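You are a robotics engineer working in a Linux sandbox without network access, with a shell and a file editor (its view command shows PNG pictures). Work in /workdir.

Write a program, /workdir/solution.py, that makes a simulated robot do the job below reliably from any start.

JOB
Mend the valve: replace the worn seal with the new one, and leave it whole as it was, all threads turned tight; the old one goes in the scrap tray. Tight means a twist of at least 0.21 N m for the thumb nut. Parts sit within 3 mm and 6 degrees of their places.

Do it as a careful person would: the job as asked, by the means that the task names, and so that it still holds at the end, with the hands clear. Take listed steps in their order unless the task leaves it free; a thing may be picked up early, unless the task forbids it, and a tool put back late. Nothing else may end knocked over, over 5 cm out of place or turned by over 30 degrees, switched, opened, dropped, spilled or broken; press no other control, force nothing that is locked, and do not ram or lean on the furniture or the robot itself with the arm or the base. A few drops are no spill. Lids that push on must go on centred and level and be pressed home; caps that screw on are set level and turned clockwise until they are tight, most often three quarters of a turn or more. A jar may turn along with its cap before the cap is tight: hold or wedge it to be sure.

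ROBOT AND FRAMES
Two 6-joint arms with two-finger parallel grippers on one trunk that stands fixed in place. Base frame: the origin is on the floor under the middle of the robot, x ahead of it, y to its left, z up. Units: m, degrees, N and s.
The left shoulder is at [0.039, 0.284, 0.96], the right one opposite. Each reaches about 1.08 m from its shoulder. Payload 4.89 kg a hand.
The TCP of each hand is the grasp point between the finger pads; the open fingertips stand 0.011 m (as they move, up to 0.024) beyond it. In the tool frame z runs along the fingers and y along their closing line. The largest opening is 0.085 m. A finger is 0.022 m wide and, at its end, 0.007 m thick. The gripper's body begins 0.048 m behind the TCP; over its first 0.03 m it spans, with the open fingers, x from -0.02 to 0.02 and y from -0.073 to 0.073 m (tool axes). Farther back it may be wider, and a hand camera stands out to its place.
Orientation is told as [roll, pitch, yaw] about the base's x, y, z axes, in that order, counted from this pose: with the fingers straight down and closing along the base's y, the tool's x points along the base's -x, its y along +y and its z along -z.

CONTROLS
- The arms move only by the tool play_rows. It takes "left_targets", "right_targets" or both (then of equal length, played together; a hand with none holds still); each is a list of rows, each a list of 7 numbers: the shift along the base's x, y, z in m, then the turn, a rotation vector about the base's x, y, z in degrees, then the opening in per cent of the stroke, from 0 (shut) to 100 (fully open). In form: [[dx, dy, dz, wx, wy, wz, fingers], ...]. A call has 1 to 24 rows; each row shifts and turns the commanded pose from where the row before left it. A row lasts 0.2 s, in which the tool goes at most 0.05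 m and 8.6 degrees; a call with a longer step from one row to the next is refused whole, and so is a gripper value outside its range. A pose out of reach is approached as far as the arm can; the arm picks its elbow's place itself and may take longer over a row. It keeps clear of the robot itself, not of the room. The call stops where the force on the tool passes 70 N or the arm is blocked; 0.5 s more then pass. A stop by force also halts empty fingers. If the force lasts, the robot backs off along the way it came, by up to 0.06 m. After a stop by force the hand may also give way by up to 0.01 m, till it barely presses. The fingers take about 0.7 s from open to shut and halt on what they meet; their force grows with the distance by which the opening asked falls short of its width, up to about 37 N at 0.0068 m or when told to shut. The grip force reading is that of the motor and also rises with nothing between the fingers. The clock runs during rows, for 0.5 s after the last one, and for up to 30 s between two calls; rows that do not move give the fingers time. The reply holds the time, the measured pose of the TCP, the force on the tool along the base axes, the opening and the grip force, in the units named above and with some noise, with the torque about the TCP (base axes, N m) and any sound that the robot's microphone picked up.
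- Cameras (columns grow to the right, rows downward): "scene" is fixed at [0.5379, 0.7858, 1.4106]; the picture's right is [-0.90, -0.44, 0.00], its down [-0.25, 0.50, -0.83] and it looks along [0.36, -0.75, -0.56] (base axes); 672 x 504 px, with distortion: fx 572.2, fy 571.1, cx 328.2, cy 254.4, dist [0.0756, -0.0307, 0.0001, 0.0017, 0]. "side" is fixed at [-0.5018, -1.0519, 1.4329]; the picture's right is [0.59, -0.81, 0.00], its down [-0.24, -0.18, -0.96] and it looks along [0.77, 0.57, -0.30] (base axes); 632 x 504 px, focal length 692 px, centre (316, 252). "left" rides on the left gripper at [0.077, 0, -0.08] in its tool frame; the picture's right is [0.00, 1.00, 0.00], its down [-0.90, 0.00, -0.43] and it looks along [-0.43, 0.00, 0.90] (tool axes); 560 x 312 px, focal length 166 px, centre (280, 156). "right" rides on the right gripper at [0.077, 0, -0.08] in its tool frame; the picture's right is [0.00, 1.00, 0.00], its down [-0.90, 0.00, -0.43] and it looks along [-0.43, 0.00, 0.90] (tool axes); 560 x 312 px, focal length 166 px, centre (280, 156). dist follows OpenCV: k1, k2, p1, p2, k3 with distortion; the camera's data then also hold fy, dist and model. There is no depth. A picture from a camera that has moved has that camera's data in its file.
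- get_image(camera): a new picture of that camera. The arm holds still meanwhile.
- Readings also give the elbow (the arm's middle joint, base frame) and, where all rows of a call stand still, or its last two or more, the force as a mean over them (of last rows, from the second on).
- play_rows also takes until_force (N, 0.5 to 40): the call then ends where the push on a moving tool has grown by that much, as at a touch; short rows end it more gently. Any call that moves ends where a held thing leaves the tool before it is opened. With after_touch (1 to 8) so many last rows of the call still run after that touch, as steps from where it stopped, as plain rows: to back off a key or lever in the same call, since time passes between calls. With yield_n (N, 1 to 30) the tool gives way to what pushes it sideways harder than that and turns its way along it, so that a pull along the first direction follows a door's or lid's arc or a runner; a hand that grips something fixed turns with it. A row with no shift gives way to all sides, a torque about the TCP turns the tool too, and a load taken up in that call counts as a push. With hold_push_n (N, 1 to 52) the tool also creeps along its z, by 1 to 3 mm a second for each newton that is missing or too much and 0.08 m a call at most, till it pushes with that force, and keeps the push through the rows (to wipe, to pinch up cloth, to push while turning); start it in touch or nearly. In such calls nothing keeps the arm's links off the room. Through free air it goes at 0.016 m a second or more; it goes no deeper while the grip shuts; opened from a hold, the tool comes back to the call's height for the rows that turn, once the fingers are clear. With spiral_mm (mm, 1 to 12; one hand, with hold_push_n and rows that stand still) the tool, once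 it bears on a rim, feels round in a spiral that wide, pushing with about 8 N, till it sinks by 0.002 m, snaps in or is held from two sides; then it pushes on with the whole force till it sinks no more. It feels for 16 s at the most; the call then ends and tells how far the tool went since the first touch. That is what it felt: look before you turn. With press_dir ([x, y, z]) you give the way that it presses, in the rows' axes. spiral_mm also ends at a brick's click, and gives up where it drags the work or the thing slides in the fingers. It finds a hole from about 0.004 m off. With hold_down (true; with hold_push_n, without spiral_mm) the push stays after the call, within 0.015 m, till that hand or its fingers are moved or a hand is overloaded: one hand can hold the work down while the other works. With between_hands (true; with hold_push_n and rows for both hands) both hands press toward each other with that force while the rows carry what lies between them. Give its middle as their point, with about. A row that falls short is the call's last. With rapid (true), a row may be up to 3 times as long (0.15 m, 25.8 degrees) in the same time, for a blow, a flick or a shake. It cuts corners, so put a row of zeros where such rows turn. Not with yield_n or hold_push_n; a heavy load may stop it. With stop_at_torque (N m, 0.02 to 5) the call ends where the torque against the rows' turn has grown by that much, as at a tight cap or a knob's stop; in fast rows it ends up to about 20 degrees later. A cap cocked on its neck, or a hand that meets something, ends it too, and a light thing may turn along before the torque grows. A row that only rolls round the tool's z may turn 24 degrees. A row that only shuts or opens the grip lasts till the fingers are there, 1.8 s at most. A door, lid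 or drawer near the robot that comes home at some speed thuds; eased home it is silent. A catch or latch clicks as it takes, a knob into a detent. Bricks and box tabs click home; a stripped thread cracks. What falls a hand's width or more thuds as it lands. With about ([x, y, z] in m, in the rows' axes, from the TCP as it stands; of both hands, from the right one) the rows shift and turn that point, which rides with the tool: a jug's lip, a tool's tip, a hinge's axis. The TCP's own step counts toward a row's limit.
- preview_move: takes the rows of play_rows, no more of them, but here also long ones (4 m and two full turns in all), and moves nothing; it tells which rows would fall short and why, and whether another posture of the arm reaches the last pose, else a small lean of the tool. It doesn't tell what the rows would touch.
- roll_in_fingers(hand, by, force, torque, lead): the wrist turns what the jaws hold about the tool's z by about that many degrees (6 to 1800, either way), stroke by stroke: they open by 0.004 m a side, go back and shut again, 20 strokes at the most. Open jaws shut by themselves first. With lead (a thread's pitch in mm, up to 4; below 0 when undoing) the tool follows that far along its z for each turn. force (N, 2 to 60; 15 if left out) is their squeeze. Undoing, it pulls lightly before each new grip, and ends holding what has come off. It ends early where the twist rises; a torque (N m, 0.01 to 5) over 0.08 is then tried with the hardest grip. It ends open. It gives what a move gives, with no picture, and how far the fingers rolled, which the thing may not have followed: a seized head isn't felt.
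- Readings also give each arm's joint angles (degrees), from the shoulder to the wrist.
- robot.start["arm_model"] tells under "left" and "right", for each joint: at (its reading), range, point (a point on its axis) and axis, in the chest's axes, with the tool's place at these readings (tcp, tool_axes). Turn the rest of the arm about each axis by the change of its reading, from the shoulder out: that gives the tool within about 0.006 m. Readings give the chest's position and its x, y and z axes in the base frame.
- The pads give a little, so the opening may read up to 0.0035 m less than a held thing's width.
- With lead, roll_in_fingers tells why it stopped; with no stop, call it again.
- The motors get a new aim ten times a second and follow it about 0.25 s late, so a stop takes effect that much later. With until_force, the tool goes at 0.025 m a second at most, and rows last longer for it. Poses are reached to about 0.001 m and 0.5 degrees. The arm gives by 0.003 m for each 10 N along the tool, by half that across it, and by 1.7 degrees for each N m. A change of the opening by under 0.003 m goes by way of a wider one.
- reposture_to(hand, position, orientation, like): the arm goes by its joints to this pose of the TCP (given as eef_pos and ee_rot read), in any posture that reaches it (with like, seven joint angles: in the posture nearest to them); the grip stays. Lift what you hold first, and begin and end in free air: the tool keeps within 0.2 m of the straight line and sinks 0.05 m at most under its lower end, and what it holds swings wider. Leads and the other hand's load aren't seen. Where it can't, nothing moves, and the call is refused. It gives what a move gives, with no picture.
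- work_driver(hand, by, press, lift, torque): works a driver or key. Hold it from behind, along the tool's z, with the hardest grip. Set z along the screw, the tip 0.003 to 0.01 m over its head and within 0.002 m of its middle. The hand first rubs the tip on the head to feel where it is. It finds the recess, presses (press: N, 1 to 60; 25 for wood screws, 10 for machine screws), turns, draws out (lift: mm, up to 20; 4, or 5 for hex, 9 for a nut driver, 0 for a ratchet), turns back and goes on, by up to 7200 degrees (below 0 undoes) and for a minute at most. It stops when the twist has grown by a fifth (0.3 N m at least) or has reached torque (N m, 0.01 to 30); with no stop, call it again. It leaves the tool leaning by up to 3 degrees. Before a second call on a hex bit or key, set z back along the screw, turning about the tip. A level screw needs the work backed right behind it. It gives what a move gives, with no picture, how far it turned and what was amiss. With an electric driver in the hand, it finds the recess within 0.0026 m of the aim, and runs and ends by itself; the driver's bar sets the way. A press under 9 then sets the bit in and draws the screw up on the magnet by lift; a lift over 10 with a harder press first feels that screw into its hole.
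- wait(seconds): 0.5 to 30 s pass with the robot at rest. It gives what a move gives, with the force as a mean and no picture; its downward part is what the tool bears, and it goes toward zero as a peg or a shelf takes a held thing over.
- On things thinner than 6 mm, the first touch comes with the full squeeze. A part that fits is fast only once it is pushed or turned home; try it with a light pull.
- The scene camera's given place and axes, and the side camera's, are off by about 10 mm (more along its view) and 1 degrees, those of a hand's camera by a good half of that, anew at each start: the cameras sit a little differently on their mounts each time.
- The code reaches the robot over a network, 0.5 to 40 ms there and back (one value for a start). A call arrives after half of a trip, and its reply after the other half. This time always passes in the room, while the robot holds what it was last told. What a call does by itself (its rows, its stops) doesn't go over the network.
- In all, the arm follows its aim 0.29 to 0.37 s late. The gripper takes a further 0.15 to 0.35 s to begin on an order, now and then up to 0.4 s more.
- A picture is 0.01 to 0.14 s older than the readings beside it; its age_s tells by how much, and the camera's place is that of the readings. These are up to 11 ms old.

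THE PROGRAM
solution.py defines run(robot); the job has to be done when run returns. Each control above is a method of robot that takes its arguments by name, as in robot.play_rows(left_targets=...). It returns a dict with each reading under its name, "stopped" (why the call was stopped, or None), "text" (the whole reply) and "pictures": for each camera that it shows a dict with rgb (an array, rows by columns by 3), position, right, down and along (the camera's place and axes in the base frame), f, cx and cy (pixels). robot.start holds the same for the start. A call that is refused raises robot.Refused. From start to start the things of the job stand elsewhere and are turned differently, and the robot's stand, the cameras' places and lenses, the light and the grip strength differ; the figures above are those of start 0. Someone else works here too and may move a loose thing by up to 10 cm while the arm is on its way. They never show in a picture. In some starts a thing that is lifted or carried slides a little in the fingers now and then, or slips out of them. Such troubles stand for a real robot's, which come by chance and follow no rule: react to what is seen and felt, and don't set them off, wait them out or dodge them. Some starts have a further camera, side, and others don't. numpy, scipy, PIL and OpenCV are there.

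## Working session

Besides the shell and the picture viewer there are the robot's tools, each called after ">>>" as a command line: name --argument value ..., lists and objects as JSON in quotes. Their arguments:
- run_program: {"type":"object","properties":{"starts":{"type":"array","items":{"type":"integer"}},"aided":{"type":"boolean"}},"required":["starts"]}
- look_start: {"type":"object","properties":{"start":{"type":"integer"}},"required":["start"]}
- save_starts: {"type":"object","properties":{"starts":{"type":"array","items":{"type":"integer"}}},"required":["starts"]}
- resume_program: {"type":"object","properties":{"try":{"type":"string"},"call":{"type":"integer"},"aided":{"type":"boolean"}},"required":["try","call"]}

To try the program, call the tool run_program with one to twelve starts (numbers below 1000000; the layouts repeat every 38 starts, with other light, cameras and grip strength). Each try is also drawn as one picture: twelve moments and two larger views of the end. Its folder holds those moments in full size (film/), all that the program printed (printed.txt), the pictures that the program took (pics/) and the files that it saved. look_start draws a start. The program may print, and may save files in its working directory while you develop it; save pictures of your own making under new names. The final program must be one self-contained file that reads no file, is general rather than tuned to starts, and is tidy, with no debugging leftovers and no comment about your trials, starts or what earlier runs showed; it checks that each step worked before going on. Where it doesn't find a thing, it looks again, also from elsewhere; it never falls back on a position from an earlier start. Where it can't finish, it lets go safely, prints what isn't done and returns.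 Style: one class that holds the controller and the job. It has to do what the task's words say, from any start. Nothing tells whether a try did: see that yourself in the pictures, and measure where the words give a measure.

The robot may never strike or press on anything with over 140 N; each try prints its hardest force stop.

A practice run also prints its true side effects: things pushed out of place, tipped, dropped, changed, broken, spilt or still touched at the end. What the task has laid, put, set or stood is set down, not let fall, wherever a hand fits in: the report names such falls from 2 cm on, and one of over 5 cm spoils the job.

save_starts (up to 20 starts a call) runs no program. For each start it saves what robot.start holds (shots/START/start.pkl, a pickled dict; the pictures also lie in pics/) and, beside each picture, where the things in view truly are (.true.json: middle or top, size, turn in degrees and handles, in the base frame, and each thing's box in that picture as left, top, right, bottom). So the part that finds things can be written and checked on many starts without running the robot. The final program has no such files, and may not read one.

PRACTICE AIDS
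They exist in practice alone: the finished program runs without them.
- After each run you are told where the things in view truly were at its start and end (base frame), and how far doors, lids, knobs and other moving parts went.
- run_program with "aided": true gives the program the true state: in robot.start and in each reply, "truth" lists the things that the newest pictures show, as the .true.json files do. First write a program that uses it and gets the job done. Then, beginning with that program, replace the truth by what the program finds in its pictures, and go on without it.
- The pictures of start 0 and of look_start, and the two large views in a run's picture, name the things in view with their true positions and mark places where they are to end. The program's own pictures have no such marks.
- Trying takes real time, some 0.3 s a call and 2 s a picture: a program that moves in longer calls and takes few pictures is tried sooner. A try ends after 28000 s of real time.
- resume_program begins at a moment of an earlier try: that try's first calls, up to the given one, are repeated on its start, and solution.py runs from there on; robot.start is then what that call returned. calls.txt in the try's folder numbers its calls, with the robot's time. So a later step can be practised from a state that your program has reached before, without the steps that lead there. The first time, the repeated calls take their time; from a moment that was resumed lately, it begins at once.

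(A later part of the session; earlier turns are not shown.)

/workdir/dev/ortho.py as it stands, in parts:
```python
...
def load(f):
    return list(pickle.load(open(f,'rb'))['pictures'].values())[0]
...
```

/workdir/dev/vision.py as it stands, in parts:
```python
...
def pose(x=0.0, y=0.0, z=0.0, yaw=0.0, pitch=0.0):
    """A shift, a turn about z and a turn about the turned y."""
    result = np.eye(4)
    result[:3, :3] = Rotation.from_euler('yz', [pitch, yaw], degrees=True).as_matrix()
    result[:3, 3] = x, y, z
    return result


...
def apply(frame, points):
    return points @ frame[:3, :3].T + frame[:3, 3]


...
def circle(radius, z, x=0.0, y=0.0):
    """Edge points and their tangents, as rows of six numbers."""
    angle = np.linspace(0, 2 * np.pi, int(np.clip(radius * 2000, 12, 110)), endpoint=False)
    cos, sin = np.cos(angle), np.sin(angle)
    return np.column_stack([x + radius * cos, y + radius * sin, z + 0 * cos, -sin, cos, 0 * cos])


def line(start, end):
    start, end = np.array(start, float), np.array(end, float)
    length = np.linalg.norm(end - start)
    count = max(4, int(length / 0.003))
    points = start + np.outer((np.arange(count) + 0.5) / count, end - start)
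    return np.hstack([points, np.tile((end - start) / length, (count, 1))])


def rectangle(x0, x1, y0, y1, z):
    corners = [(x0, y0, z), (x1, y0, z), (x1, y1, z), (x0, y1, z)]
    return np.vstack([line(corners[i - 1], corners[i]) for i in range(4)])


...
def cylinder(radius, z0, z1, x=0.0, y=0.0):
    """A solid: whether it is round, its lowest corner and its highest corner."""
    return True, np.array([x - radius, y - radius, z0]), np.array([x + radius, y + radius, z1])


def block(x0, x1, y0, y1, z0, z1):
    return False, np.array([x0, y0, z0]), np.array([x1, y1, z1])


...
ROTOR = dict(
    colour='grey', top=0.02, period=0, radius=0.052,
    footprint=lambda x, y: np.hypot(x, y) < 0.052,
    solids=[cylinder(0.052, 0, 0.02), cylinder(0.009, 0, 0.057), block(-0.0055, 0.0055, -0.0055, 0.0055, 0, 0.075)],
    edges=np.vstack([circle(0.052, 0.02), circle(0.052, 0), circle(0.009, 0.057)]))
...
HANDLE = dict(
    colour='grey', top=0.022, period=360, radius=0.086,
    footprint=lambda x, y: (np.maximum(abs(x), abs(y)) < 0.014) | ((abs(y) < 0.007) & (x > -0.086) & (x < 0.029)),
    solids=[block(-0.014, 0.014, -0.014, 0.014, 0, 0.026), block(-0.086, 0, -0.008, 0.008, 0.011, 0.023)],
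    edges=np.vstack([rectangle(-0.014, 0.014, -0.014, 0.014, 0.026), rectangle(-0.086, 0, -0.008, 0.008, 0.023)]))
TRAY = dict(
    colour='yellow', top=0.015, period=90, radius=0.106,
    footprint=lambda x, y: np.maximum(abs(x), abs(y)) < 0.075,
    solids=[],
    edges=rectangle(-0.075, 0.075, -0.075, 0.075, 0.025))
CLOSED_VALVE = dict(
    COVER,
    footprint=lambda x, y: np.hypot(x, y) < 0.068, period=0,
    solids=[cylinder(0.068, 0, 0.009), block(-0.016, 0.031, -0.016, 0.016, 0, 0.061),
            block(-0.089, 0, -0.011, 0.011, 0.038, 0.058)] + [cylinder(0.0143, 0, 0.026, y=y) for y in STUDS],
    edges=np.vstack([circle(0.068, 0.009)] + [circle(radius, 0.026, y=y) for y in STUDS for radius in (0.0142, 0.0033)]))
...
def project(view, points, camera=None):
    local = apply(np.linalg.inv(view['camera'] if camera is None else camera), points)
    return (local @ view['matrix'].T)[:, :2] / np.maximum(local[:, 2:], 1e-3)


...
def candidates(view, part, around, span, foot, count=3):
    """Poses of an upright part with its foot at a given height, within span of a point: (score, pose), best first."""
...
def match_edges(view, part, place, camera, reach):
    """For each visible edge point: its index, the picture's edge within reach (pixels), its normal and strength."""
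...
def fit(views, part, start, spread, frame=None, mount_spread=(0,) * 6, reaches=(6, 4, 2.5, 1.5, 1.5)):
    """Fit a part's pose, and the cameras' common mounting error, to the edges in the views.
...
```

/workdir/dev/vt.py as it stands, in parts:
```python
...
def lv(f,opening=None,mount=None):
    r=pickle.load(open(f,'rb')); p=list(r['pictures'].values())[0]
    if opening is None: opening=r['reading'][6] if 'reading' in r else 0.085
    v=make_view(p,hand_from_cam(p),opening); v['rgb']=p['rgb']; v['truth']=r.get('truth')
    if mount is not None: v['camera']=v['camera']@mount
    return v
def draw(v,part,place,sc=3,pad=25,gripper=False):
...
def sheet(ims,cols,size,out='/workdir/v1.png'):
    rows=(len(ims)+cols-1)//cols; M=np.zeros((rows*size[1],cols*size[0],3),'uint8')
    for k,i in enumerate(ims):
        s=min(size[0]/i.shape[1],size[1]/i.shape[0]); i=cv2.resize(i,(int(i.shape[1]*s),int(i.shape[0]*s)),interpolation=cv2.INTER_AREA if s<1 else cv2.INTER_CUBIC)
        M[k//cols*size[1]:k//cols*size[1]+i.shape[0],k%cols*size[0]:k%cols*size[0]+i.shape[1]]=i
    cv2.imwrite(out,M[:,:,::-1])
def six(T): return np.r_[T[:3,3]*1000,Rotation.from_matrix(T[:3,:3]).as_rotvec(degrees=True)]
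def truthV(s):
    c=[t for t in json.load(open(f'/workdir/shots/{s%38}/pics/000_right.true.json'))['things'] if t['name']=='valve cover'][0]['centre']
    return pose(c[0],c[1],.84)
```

```bash
cd /workdir && cut -c1-230 runs/012*/printed.txt | head -60; python - <<'E'
import pickle
st=pickle.load(open('/workdir/shots/0/start.pkl','rb'))
print(list(st.keys()))
print({k:(v if k!='rgb' else v.shape) for k,v in st['pictures']['scene'].items()})
E
```

```text
roll t 1232.3 [0.75, -0.0205, 0.8728] [-0.4, -0.5, -69.9] F [0.5, 0.5, -0.8] T [0.0, 0.0, 0.01] op 0.0429 0.1 stop the twist at the wrist rose to the torque asked for ['fingers rolled: 397.0', 'strokes: 4', 'stopped: the twist at 
{'name': 'thumb nut', 'centre': [0.75, -0.02, 0.858], 'size': [0.029, 0.029, 0.017], 'yaw': -69.0, 'tilt': 0, 'foot_top_z': [0.849, 0.866]}
time: 1240.0
left_eef_pos: [0.6008, 0.3496, 1.101]
left_ee_rot: [0.2, -0.2, -0.1]
left_force: [-0.4, 1.1, 0.1]
left_mean force: [0.02, 0.04, -0.03]
left_torque: [-0.01, 0.01, 0.0]
left_opening: 0.0425
left_grasp_force: 0.0
left_joint angles: [-6.7, 5.1, 0.0, 90.8, 96.1, 90.2, -6.8]
left_elbow: [0.0998, 0.4168, 1.3856]
right_eef_pos: [0.7499, -0.0201, 0.8735]
right_ee_rot: [-0.1, -0.1, 119.9]
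right_force: [-1.8, 0.2, -0.6]
right_mean force: [-0.44, -0.32, -0.12]
right_torque: [-0.02, 0.02, 0.0]
right_opening: 0.0287
right_grasp_force: 14.0
right_joint angles: [20.4, 47.9, 0.0, 61.4, 109.4, 89.9, -99.5]
right_elbow: [0.354, -0.3049, 1.2435]
right joints allow a turn about the tool's z of: [270.0, -70.0]
chest position: [-0.0001, 0.0001, 0.9601]
chest axes: [[1.0, 0.0, 0.0], [0.0, 1.0, 0.0], [0.0, 0.0, 1.0]]
117.0 [0.05 0.04 0.04 0.05] xy 0.04 0.0287 14.3  []
113.8 [0.08 0.02 0.06 0.08] xy 0.03 0.0287 14.6  []
111.1 [0.1  0.07 0.   0.06] xy 0.07 0.0287 14.3 -78.0 []
108.1 [0.09 0.06 0.02 0.02] xy 0.02 0.0287 14.9  []
105.0 [0.11 0.06 0.05 0.07] xy 0.03 0.0287 14.5  []
102.0 [0.06 0.05 0.09 0.05] xy 0.05 0.0287 14.2 -87.0 []
99.1 [0.06 0.06 0.09 0.02] xy 0.05 0.0287 14.3  []
96.1 [0.04 0.08 0.06 0.06] xy 0.04 0.0287 14.3  []
93.0 [0.06 0.06 0.04 0.05] xy 0.06 0.0287 14.1 -96.0 []
89.9 [0.06 0.01 0.03 0.05] xy 0.05 0.0287 13.9  []
87.2 [0.14 0.05 0.08 0.05] xy 0.04 0.0287 14.0  []
83.9 [0.07 0.06 0.07 0.04] xy 0.03 0.0287 14.6 -105.0 []
81.0 [0.13 0.06 0.05 0.03] xy 0.05 0.0287 14.4  []
78.1 [0.06 0.04 0.09 0.01] xy 0.06 0.0287 14.0  []
75.0 [0.06 0.11 0.04 0.06] xy 0.18 0.0287 35.7 -114.0 []
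71.9 [0.09 0.01 0.07 0.09] xy 0.15 0.0287 35.2  []
69.0 [ 0.13  0.15  0.02 -0.03] xy 0.18 0.0287 34.9  []
65.9 [0.05 0.04 0.07 0.1 ] xy 0.23 0.0287 35.1 -124.0 []
62.9 [0.09 0.12 0.04 0.06] xy 0.22 0.0287 35.3  []
60.0 [0.1  0.1  0.1  0.05] xy 0.18 0.0287 34.9  []
57.0 [0.03 0.06 0.04 0.13] xy 0.19 0.0287 35.2 -133.0 []
53.9 [0.15 0.13 0.03 0.1 ] xy 0.2 0.0287 34.4  []
51.0 [0.13 0.07 0.1  0.1 ] xy 0.2 0.0287 35.0  []
48.1 [0.08 0.13 0.17 0.12] xy 0.25 0.0287 34.5 -143.0 []
45.1 [0.08 0.05 0.13 0.15] xy 0.22 0.0287 34.9  []
42.3 [0.15 0.11 0.11 0.11] xy 0.23 0.0287 34.9  []
39.2 [0.28 0.21 0.14 0.18] xy 0.21 0.0287 34.8 -152.0 []
36.3 [0.2  0.19 0.03 0.21] xy 0.3 0.0287 34.4  []
33.1 [0.18 0.26 0.12 0.15] xy 0.27 0.0287 34.8  []
30.3 [0.26 0.11 0.15 0.18] xy 0.3 0.0287 34.9 -161.0 []
27.1 [0.37 0.22 0.1  0.12] xy 0.28 0.0287 34.9  []
24.2 [0.33 0.29 0.16 0.19] xy 0.2 0.0287 35.5  []
21.2 [0.23 0.28 0.26 0.21] xy 0.21 0.0288 35.8 -165.0 []
18.2 [0.35 0.13 0.13 0.04] xy 0.32 0.0288 36.4  []
15.2 [0.32 0.18 0.09 0.09] xy 0.32 0.0288 36.4  []
11.8 [0.11 0.12 0.08 0.06] xy 0.24 0.0288 36.7 -165.0 []
['stopped', 'text', 'time', 'left_eef_pos', 'left_ee_rot', 'left_force', 'left_torque', 'left_opening', 'left_grasp_force', 'left_joint angles', 'left_elbow', 'right_eef_pos', 'right_ee_rot', 'right_force', 'right_torque', 'right_opening', 'right_grasp_force', 'right_joint angles', 'right_elbow', 'chest position', 'chest axes', 'pictures', 'arm_model']
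{'position': array([0.5379, 0.7858, 1.4106]), 'right': array([-0.8983, -0.4393,  0.    ]), 'down': array([-0.2453,  0.5017, -0.8295]), 'along': array([ 0.3644, -0.7452, -0.5585]), 'f': 572.2, 'cx': 328.2, 'cy': 254.4, 'fy': 571.1, 'dist': array([ 0.0756, -0.0307,  0.0001,  0.0017,  0.    ]), 'model': 'radial', 'age_s': 0.108, 'rgb': (504, 672, 3)}
```

```bash
cd /workdir && cat > dev/t4.py <<'E'
exec(open('/workdir/dev/vt.py').read())
M=pickle.load(open('dev/mounts.pkl','rb'))
def tr(v,name,part):
    c=[t for t in v['truth'] if t['name']==name]; t=min(c,key=lambda t:np.linalg.norm(np.array(t['centre'])-v['hand'][:3,3]))
    if name=='valve handle': return pose(*t['centre'],t['yaw']+90,-t['tilt'])@pose(.0285,0,-.013)
    return pose(*t['centre'][:2],t['foot_top_z'][0],t['yaw']+90)
# handle on the closed valve, all calibration views
ims=[]
for s,i in ((0,2),(0,4),(1,2),(2,5),(11,6),(16,4)):
    v=lv(f'runs/013_start{s}/right{i}.pkl',None,M[s,'right'])
    V,_,_=fit([v],CLOSED_VALVE,truthV(s),[.003]*3+[0,0,2])
    ims.append(draw(v,HANDLE,V@pose(z=.0333,pitch=-2.4),sc=6,pad=14))
for s in (0,1,15):
    v=lv(f'runs/013_start{s}/right7.pkl',None,M[s,'right']); V=truthV(s)
    P=V@pose(.29,-.33,-.1)
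    print(s,[(round(float(a),2),six(np.linalg.inv(P)@b)[[0,1,5]]) for a,b in candidates(v,TRAY,P[:3,3],.25,.74)])
    Q,_,q=fit([v],TRAY,P,[.005,.005,.001,0,0,3]); print(six(np.linalg.inv(P)@Q),q)
    ims.append(draw(v,TRAY,P,sc=6,pad=14))
sheet(ims,3,(640,500))
E
python dev/t4.py
```

```text
0 [(0.61, array([-10.6,   0. ,   3. ])), (0.4, array([50.35,  2.65, -3.  ])), (0.28, array([ 15.9 , -55.65, -45.  ]))]
[0.72 0.51 0.81 0.   0.   0.05] 0.8903671963380873
1 [(0.64, array([13.25,  0.  , -3.  ])), (0.4, array([-47.7 ,   2.65,  -3.  ])), (0.27, array([74.2 , -2.65, -3.  ]))]
[ 0.6  -1.52 -0.15  0.    0.    0.34] 0.8069502754849189
15 [(0.64, array([ 7.95,  0.  , -3.  ])), (0.38, array([-53.  ,   2.65,  -3.  ])), (0.28, array([68.9 , -2.65, -3.  ]))]
[-1.6  -1.96  0.    0.    0.   -0.69] 0.8284439848076129
```

View /workdir/v1.png

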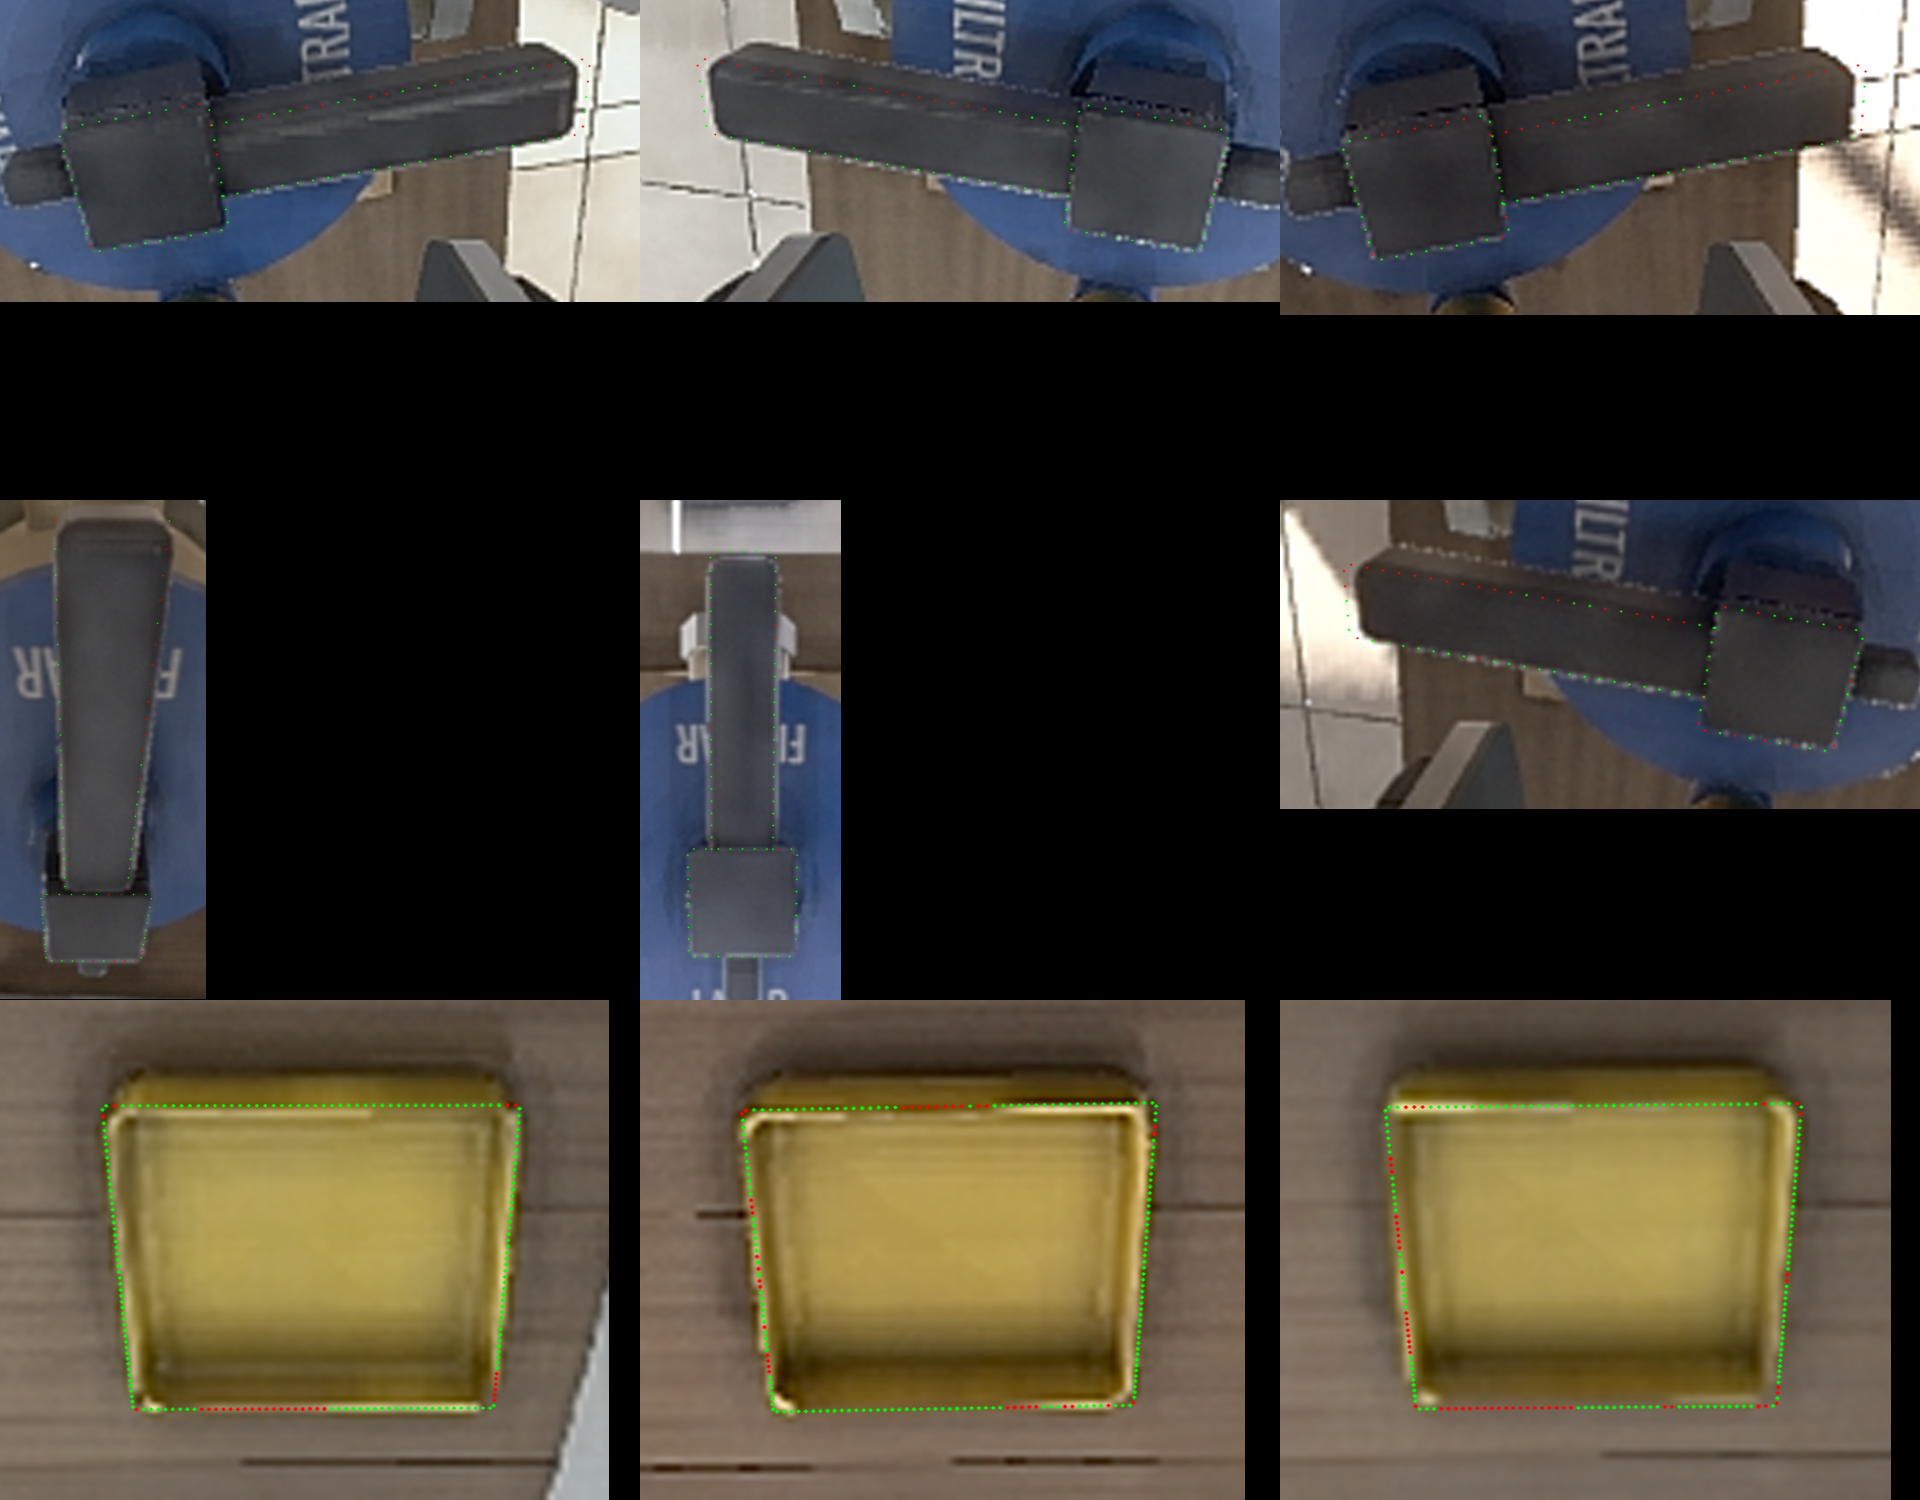

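```bash
cd /workdir && cat > dev/t5.py <<'E'
exec(open('/workdir/dev/vt.py').read())
M=pickle.load(open('dev/mounts.pkl','rb'))
def mk(p):
    w,z1,z0,e,hw,hz,pe,pz=p
    return dict(HANDLE,solids=[block(-hw,hw,-hw,hw,0,hz),block(-e,0,-w,w,z0,z1)],
      edges=np.vstack([rectangle(-hw,hw,-hw,hw,hz)]+[line((-e+.003,s*w,z),(-.016,s*w,z)) for s in(-1,1) for z in (z0,z1)]+[line((-e,-.005,z),(-e,.005,z)) for z in (z0,z1)]+[line((pe,-.003,pz),(pe,.003,pz))]))
sets=[]
for s in (0,1,2,11,25):
    vs=[lv(f'runs/013_start{s}/right{i}.pkl',None,M[s,'right']) for i in range(1,7)]
    V,_,_=fit(vs,CLOSED_VALVE,truthV(s),[.003]*3+[0,0,2]); sets.append((vs,V))
p=np.array([.008,.023,.011,.084,.014,.026,.029,.02])
for it in range(6):
    part=mk(p); J=[];r=[];W=[]
    for vs,V in sets:
        P,_,q=fit(vs,part,V@pose(z=.0333,pitch=-2.4),[.001,.001,.0002,1,.3,2],reaches=(3,2,1.5))
        if it in(0,5): print(six(np.linalg.inv(V)@P),round(q,2))
        for v in vs:
            idx,tg,n,st=match_edges(v,part,P,v['camera'],3 if it<3 else 1.5)
            f=lambda p:((project(v,apply(P,mk(p)['edges'][idx,:3]))-tg)*n).sum(1)
            m=f(p); J.append(np.column_stack([(f(p+1e-6*u)-m)/1e-6 for u in np.eye(8)])); r.append(m); W.append(np.clip(st/1.5,0,1)**2/(1+(m/.8)**2))
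    J=np.vstack(J);r=np.concatenate(r);W=np.concatenate(W)
    p=p-np.linalg.solve((J.T*W)@J+np.eye(8)*1e5,(J.T*W)@r); print(p*1000)
# rotor
def tr(v,name):
    t=[t for t in v['truth'] if t['name']==name][0]; return pose(*t['centre'][:2],t['foot_top_z'][0],t['yaw']+90)
def mr(p):
    R,z,sr,sz,q,qz=p
    return dict(ROTOR,solids=[cylinder(R,0,z),cylinder(sr,0,sz),block(-q,q,-q,q,0,qz)],edges=np.vstack([circle(.052,z)*[R/.052,R/.052,1,1,1,1],circle(.052,0)*[R/.052,R/.052,1,1,1,1],circle(.009,sz)*[sr/.009,sr/.009,1,1,1,1],rectangle(-q,q,-q,q,qz)]))
vs=[lv('runs/'+f+'.pkl',op,M[0,'right']) for f,op in (('007_start0/c12',.042),('009_start0/e0',.034),('007_start0/c9',.042),('007_start0/c8',.06),('009_start0/e3',.034),('007_start0/c11',.018),('009_start0/e1',.011))]
p=np.array([.052,.02,.009,.057,.0055,.075])
for it in range(6):
    part=mr(p); J=[];r=[];W=[];ims=[]
    for v in vs:
        T=tr(v,'valve rotor'); P,_,q=fit([v],part,T,[.002,.002,.0001,.1,.1,2],reaches=(3,2,1.5))
        if it in(0,5): print(six(np.linalg.inv(T)@P),round(q,2))
        idx,tg,n,st=match_edges(v,part,P,v['camera'],3 if it<3 else 1.5); ims.append(draw(v,part,P,sc=6,pad=8))
        f=lambda p:((project(v,apply(P,mr(p)['edges'][idx,:3]))-tg)*n).sum(1)
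        m=f(p); J.append(np.column_stack([(f(p+1e-6*u)-m)/1e-6 for u in np.eye(6)])); r.append(m); W.append(np.clip(st/1.5,0,1)**2/(1+(m/.8)**2))
    J=np.vstack(J);r=np.concatenate(r);W=np.concatenate(W)
    p=p-np.linalg.solve((J.T*W)@J+np.eye(6)*1e5,(J.T*W)@r); print(p*1000)
sheet(ims[:6],3,(600,600))
E
python dev/t5.py
```

```text
[ 0.37  0.65 33.29  1.32 -1.96  0.06] 0.7
[ 0.26 -0.18 33.27  0.16 -2.43 -0.5 ] 0.71
[ 0.05 -0.38 33.49 -0.77 -2.29 -0.23] 0.69
[ 0.03 -0.25 33.25 -0.1  -2.4  -0.23] 0.71
[-0.09 -0.26 33.26 -0.66 -2.24 -0.02] 0.69
[ 8.18 22.69 11.38 84.34 13.88 26.08 29.   20.22]
[ 8.31 22.47 11.65 84.48 13.79 26.16 29.   20.36]
[ 8.4  22.32 11.83 84.54 13.73 26.24 29.01 20.41]
[ 8.39 22.25 11.96 84.57 13.68 26.33 29.04 20.39]
[ 8.39 22.21 12.04 84.57 13.64 26.39 29.05 20.39]
[ 0.19  0.43 33.21  0.67 -2.23  0.18] 0.75
[ 0.06 -0.3  33.31 -0.03 -2.58 -0.44] 0.73
[ 0.03 -0.11 33.39 -0.15 -2.31 -0.24] 0.72
[ 0.1  -0.36 33.31 -0.34 -2.48 -0.24] 0.71
[ 0.02 -0.17 33.31 -0.6  -2.29 -0.04] 0.71
[ 8.39 22.19 12.1  84.57 13.6  26.44 29.07 20.38]
[-0.21  0.52 -0.03  0.01  0.01  1.37] 0.71
[-0.38  0.33 -0.03  0.    0.01 -1.43] 0.75
[-0.24  0.15 -0.04  0.    0.01  0.8 ] 0.67
[-0.97 -0.99  0.    0.01 -0.01  0.11] 0.72
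[-0.38 -0.13 -0.02  0.   -0.    0.88] 0.58
[-0.27  0.55 -0.03  0.01 -0.   -0.06] 0.68
[ 0.54 -0.03 -0.   -0.   -0.02  0.05] 0.81
[51.99 19.38  8.49 57.77  5.34 74.57]
[52.01 19.01  8.33 58.    5.39 74.21]
[52.03 18.84  8.27 57.94  5.43 74.07]
[52.02 18.79  8.27 57.95  5.44 74.04]
[52.02 18.76  8.27 57.95  5.44 74.01]
[-0.04  0.52 -0.01 -0.01 -0.01  0.03] 0.83
[-0.43  0.23 -0.   -0.01  0.02  0.07] 0.8
[ 0.06  0.09  0.01  0.   -0.   -0.11] 0.78
[-0.57  0.05  0.   -0.01  0.    0.19] 0.67
[-0.12  0.68 -0.02  0.   -0.01 -0.22] 0.73
[-0.3   0.57 -0.01 -0.   -0.02  0.16] 0.82
[ 0.6   0.02  0.02  0.   -0.   -0.1 ] 0.72
[52.02 18.74  8.27 57.94  5.47 73.94]
```

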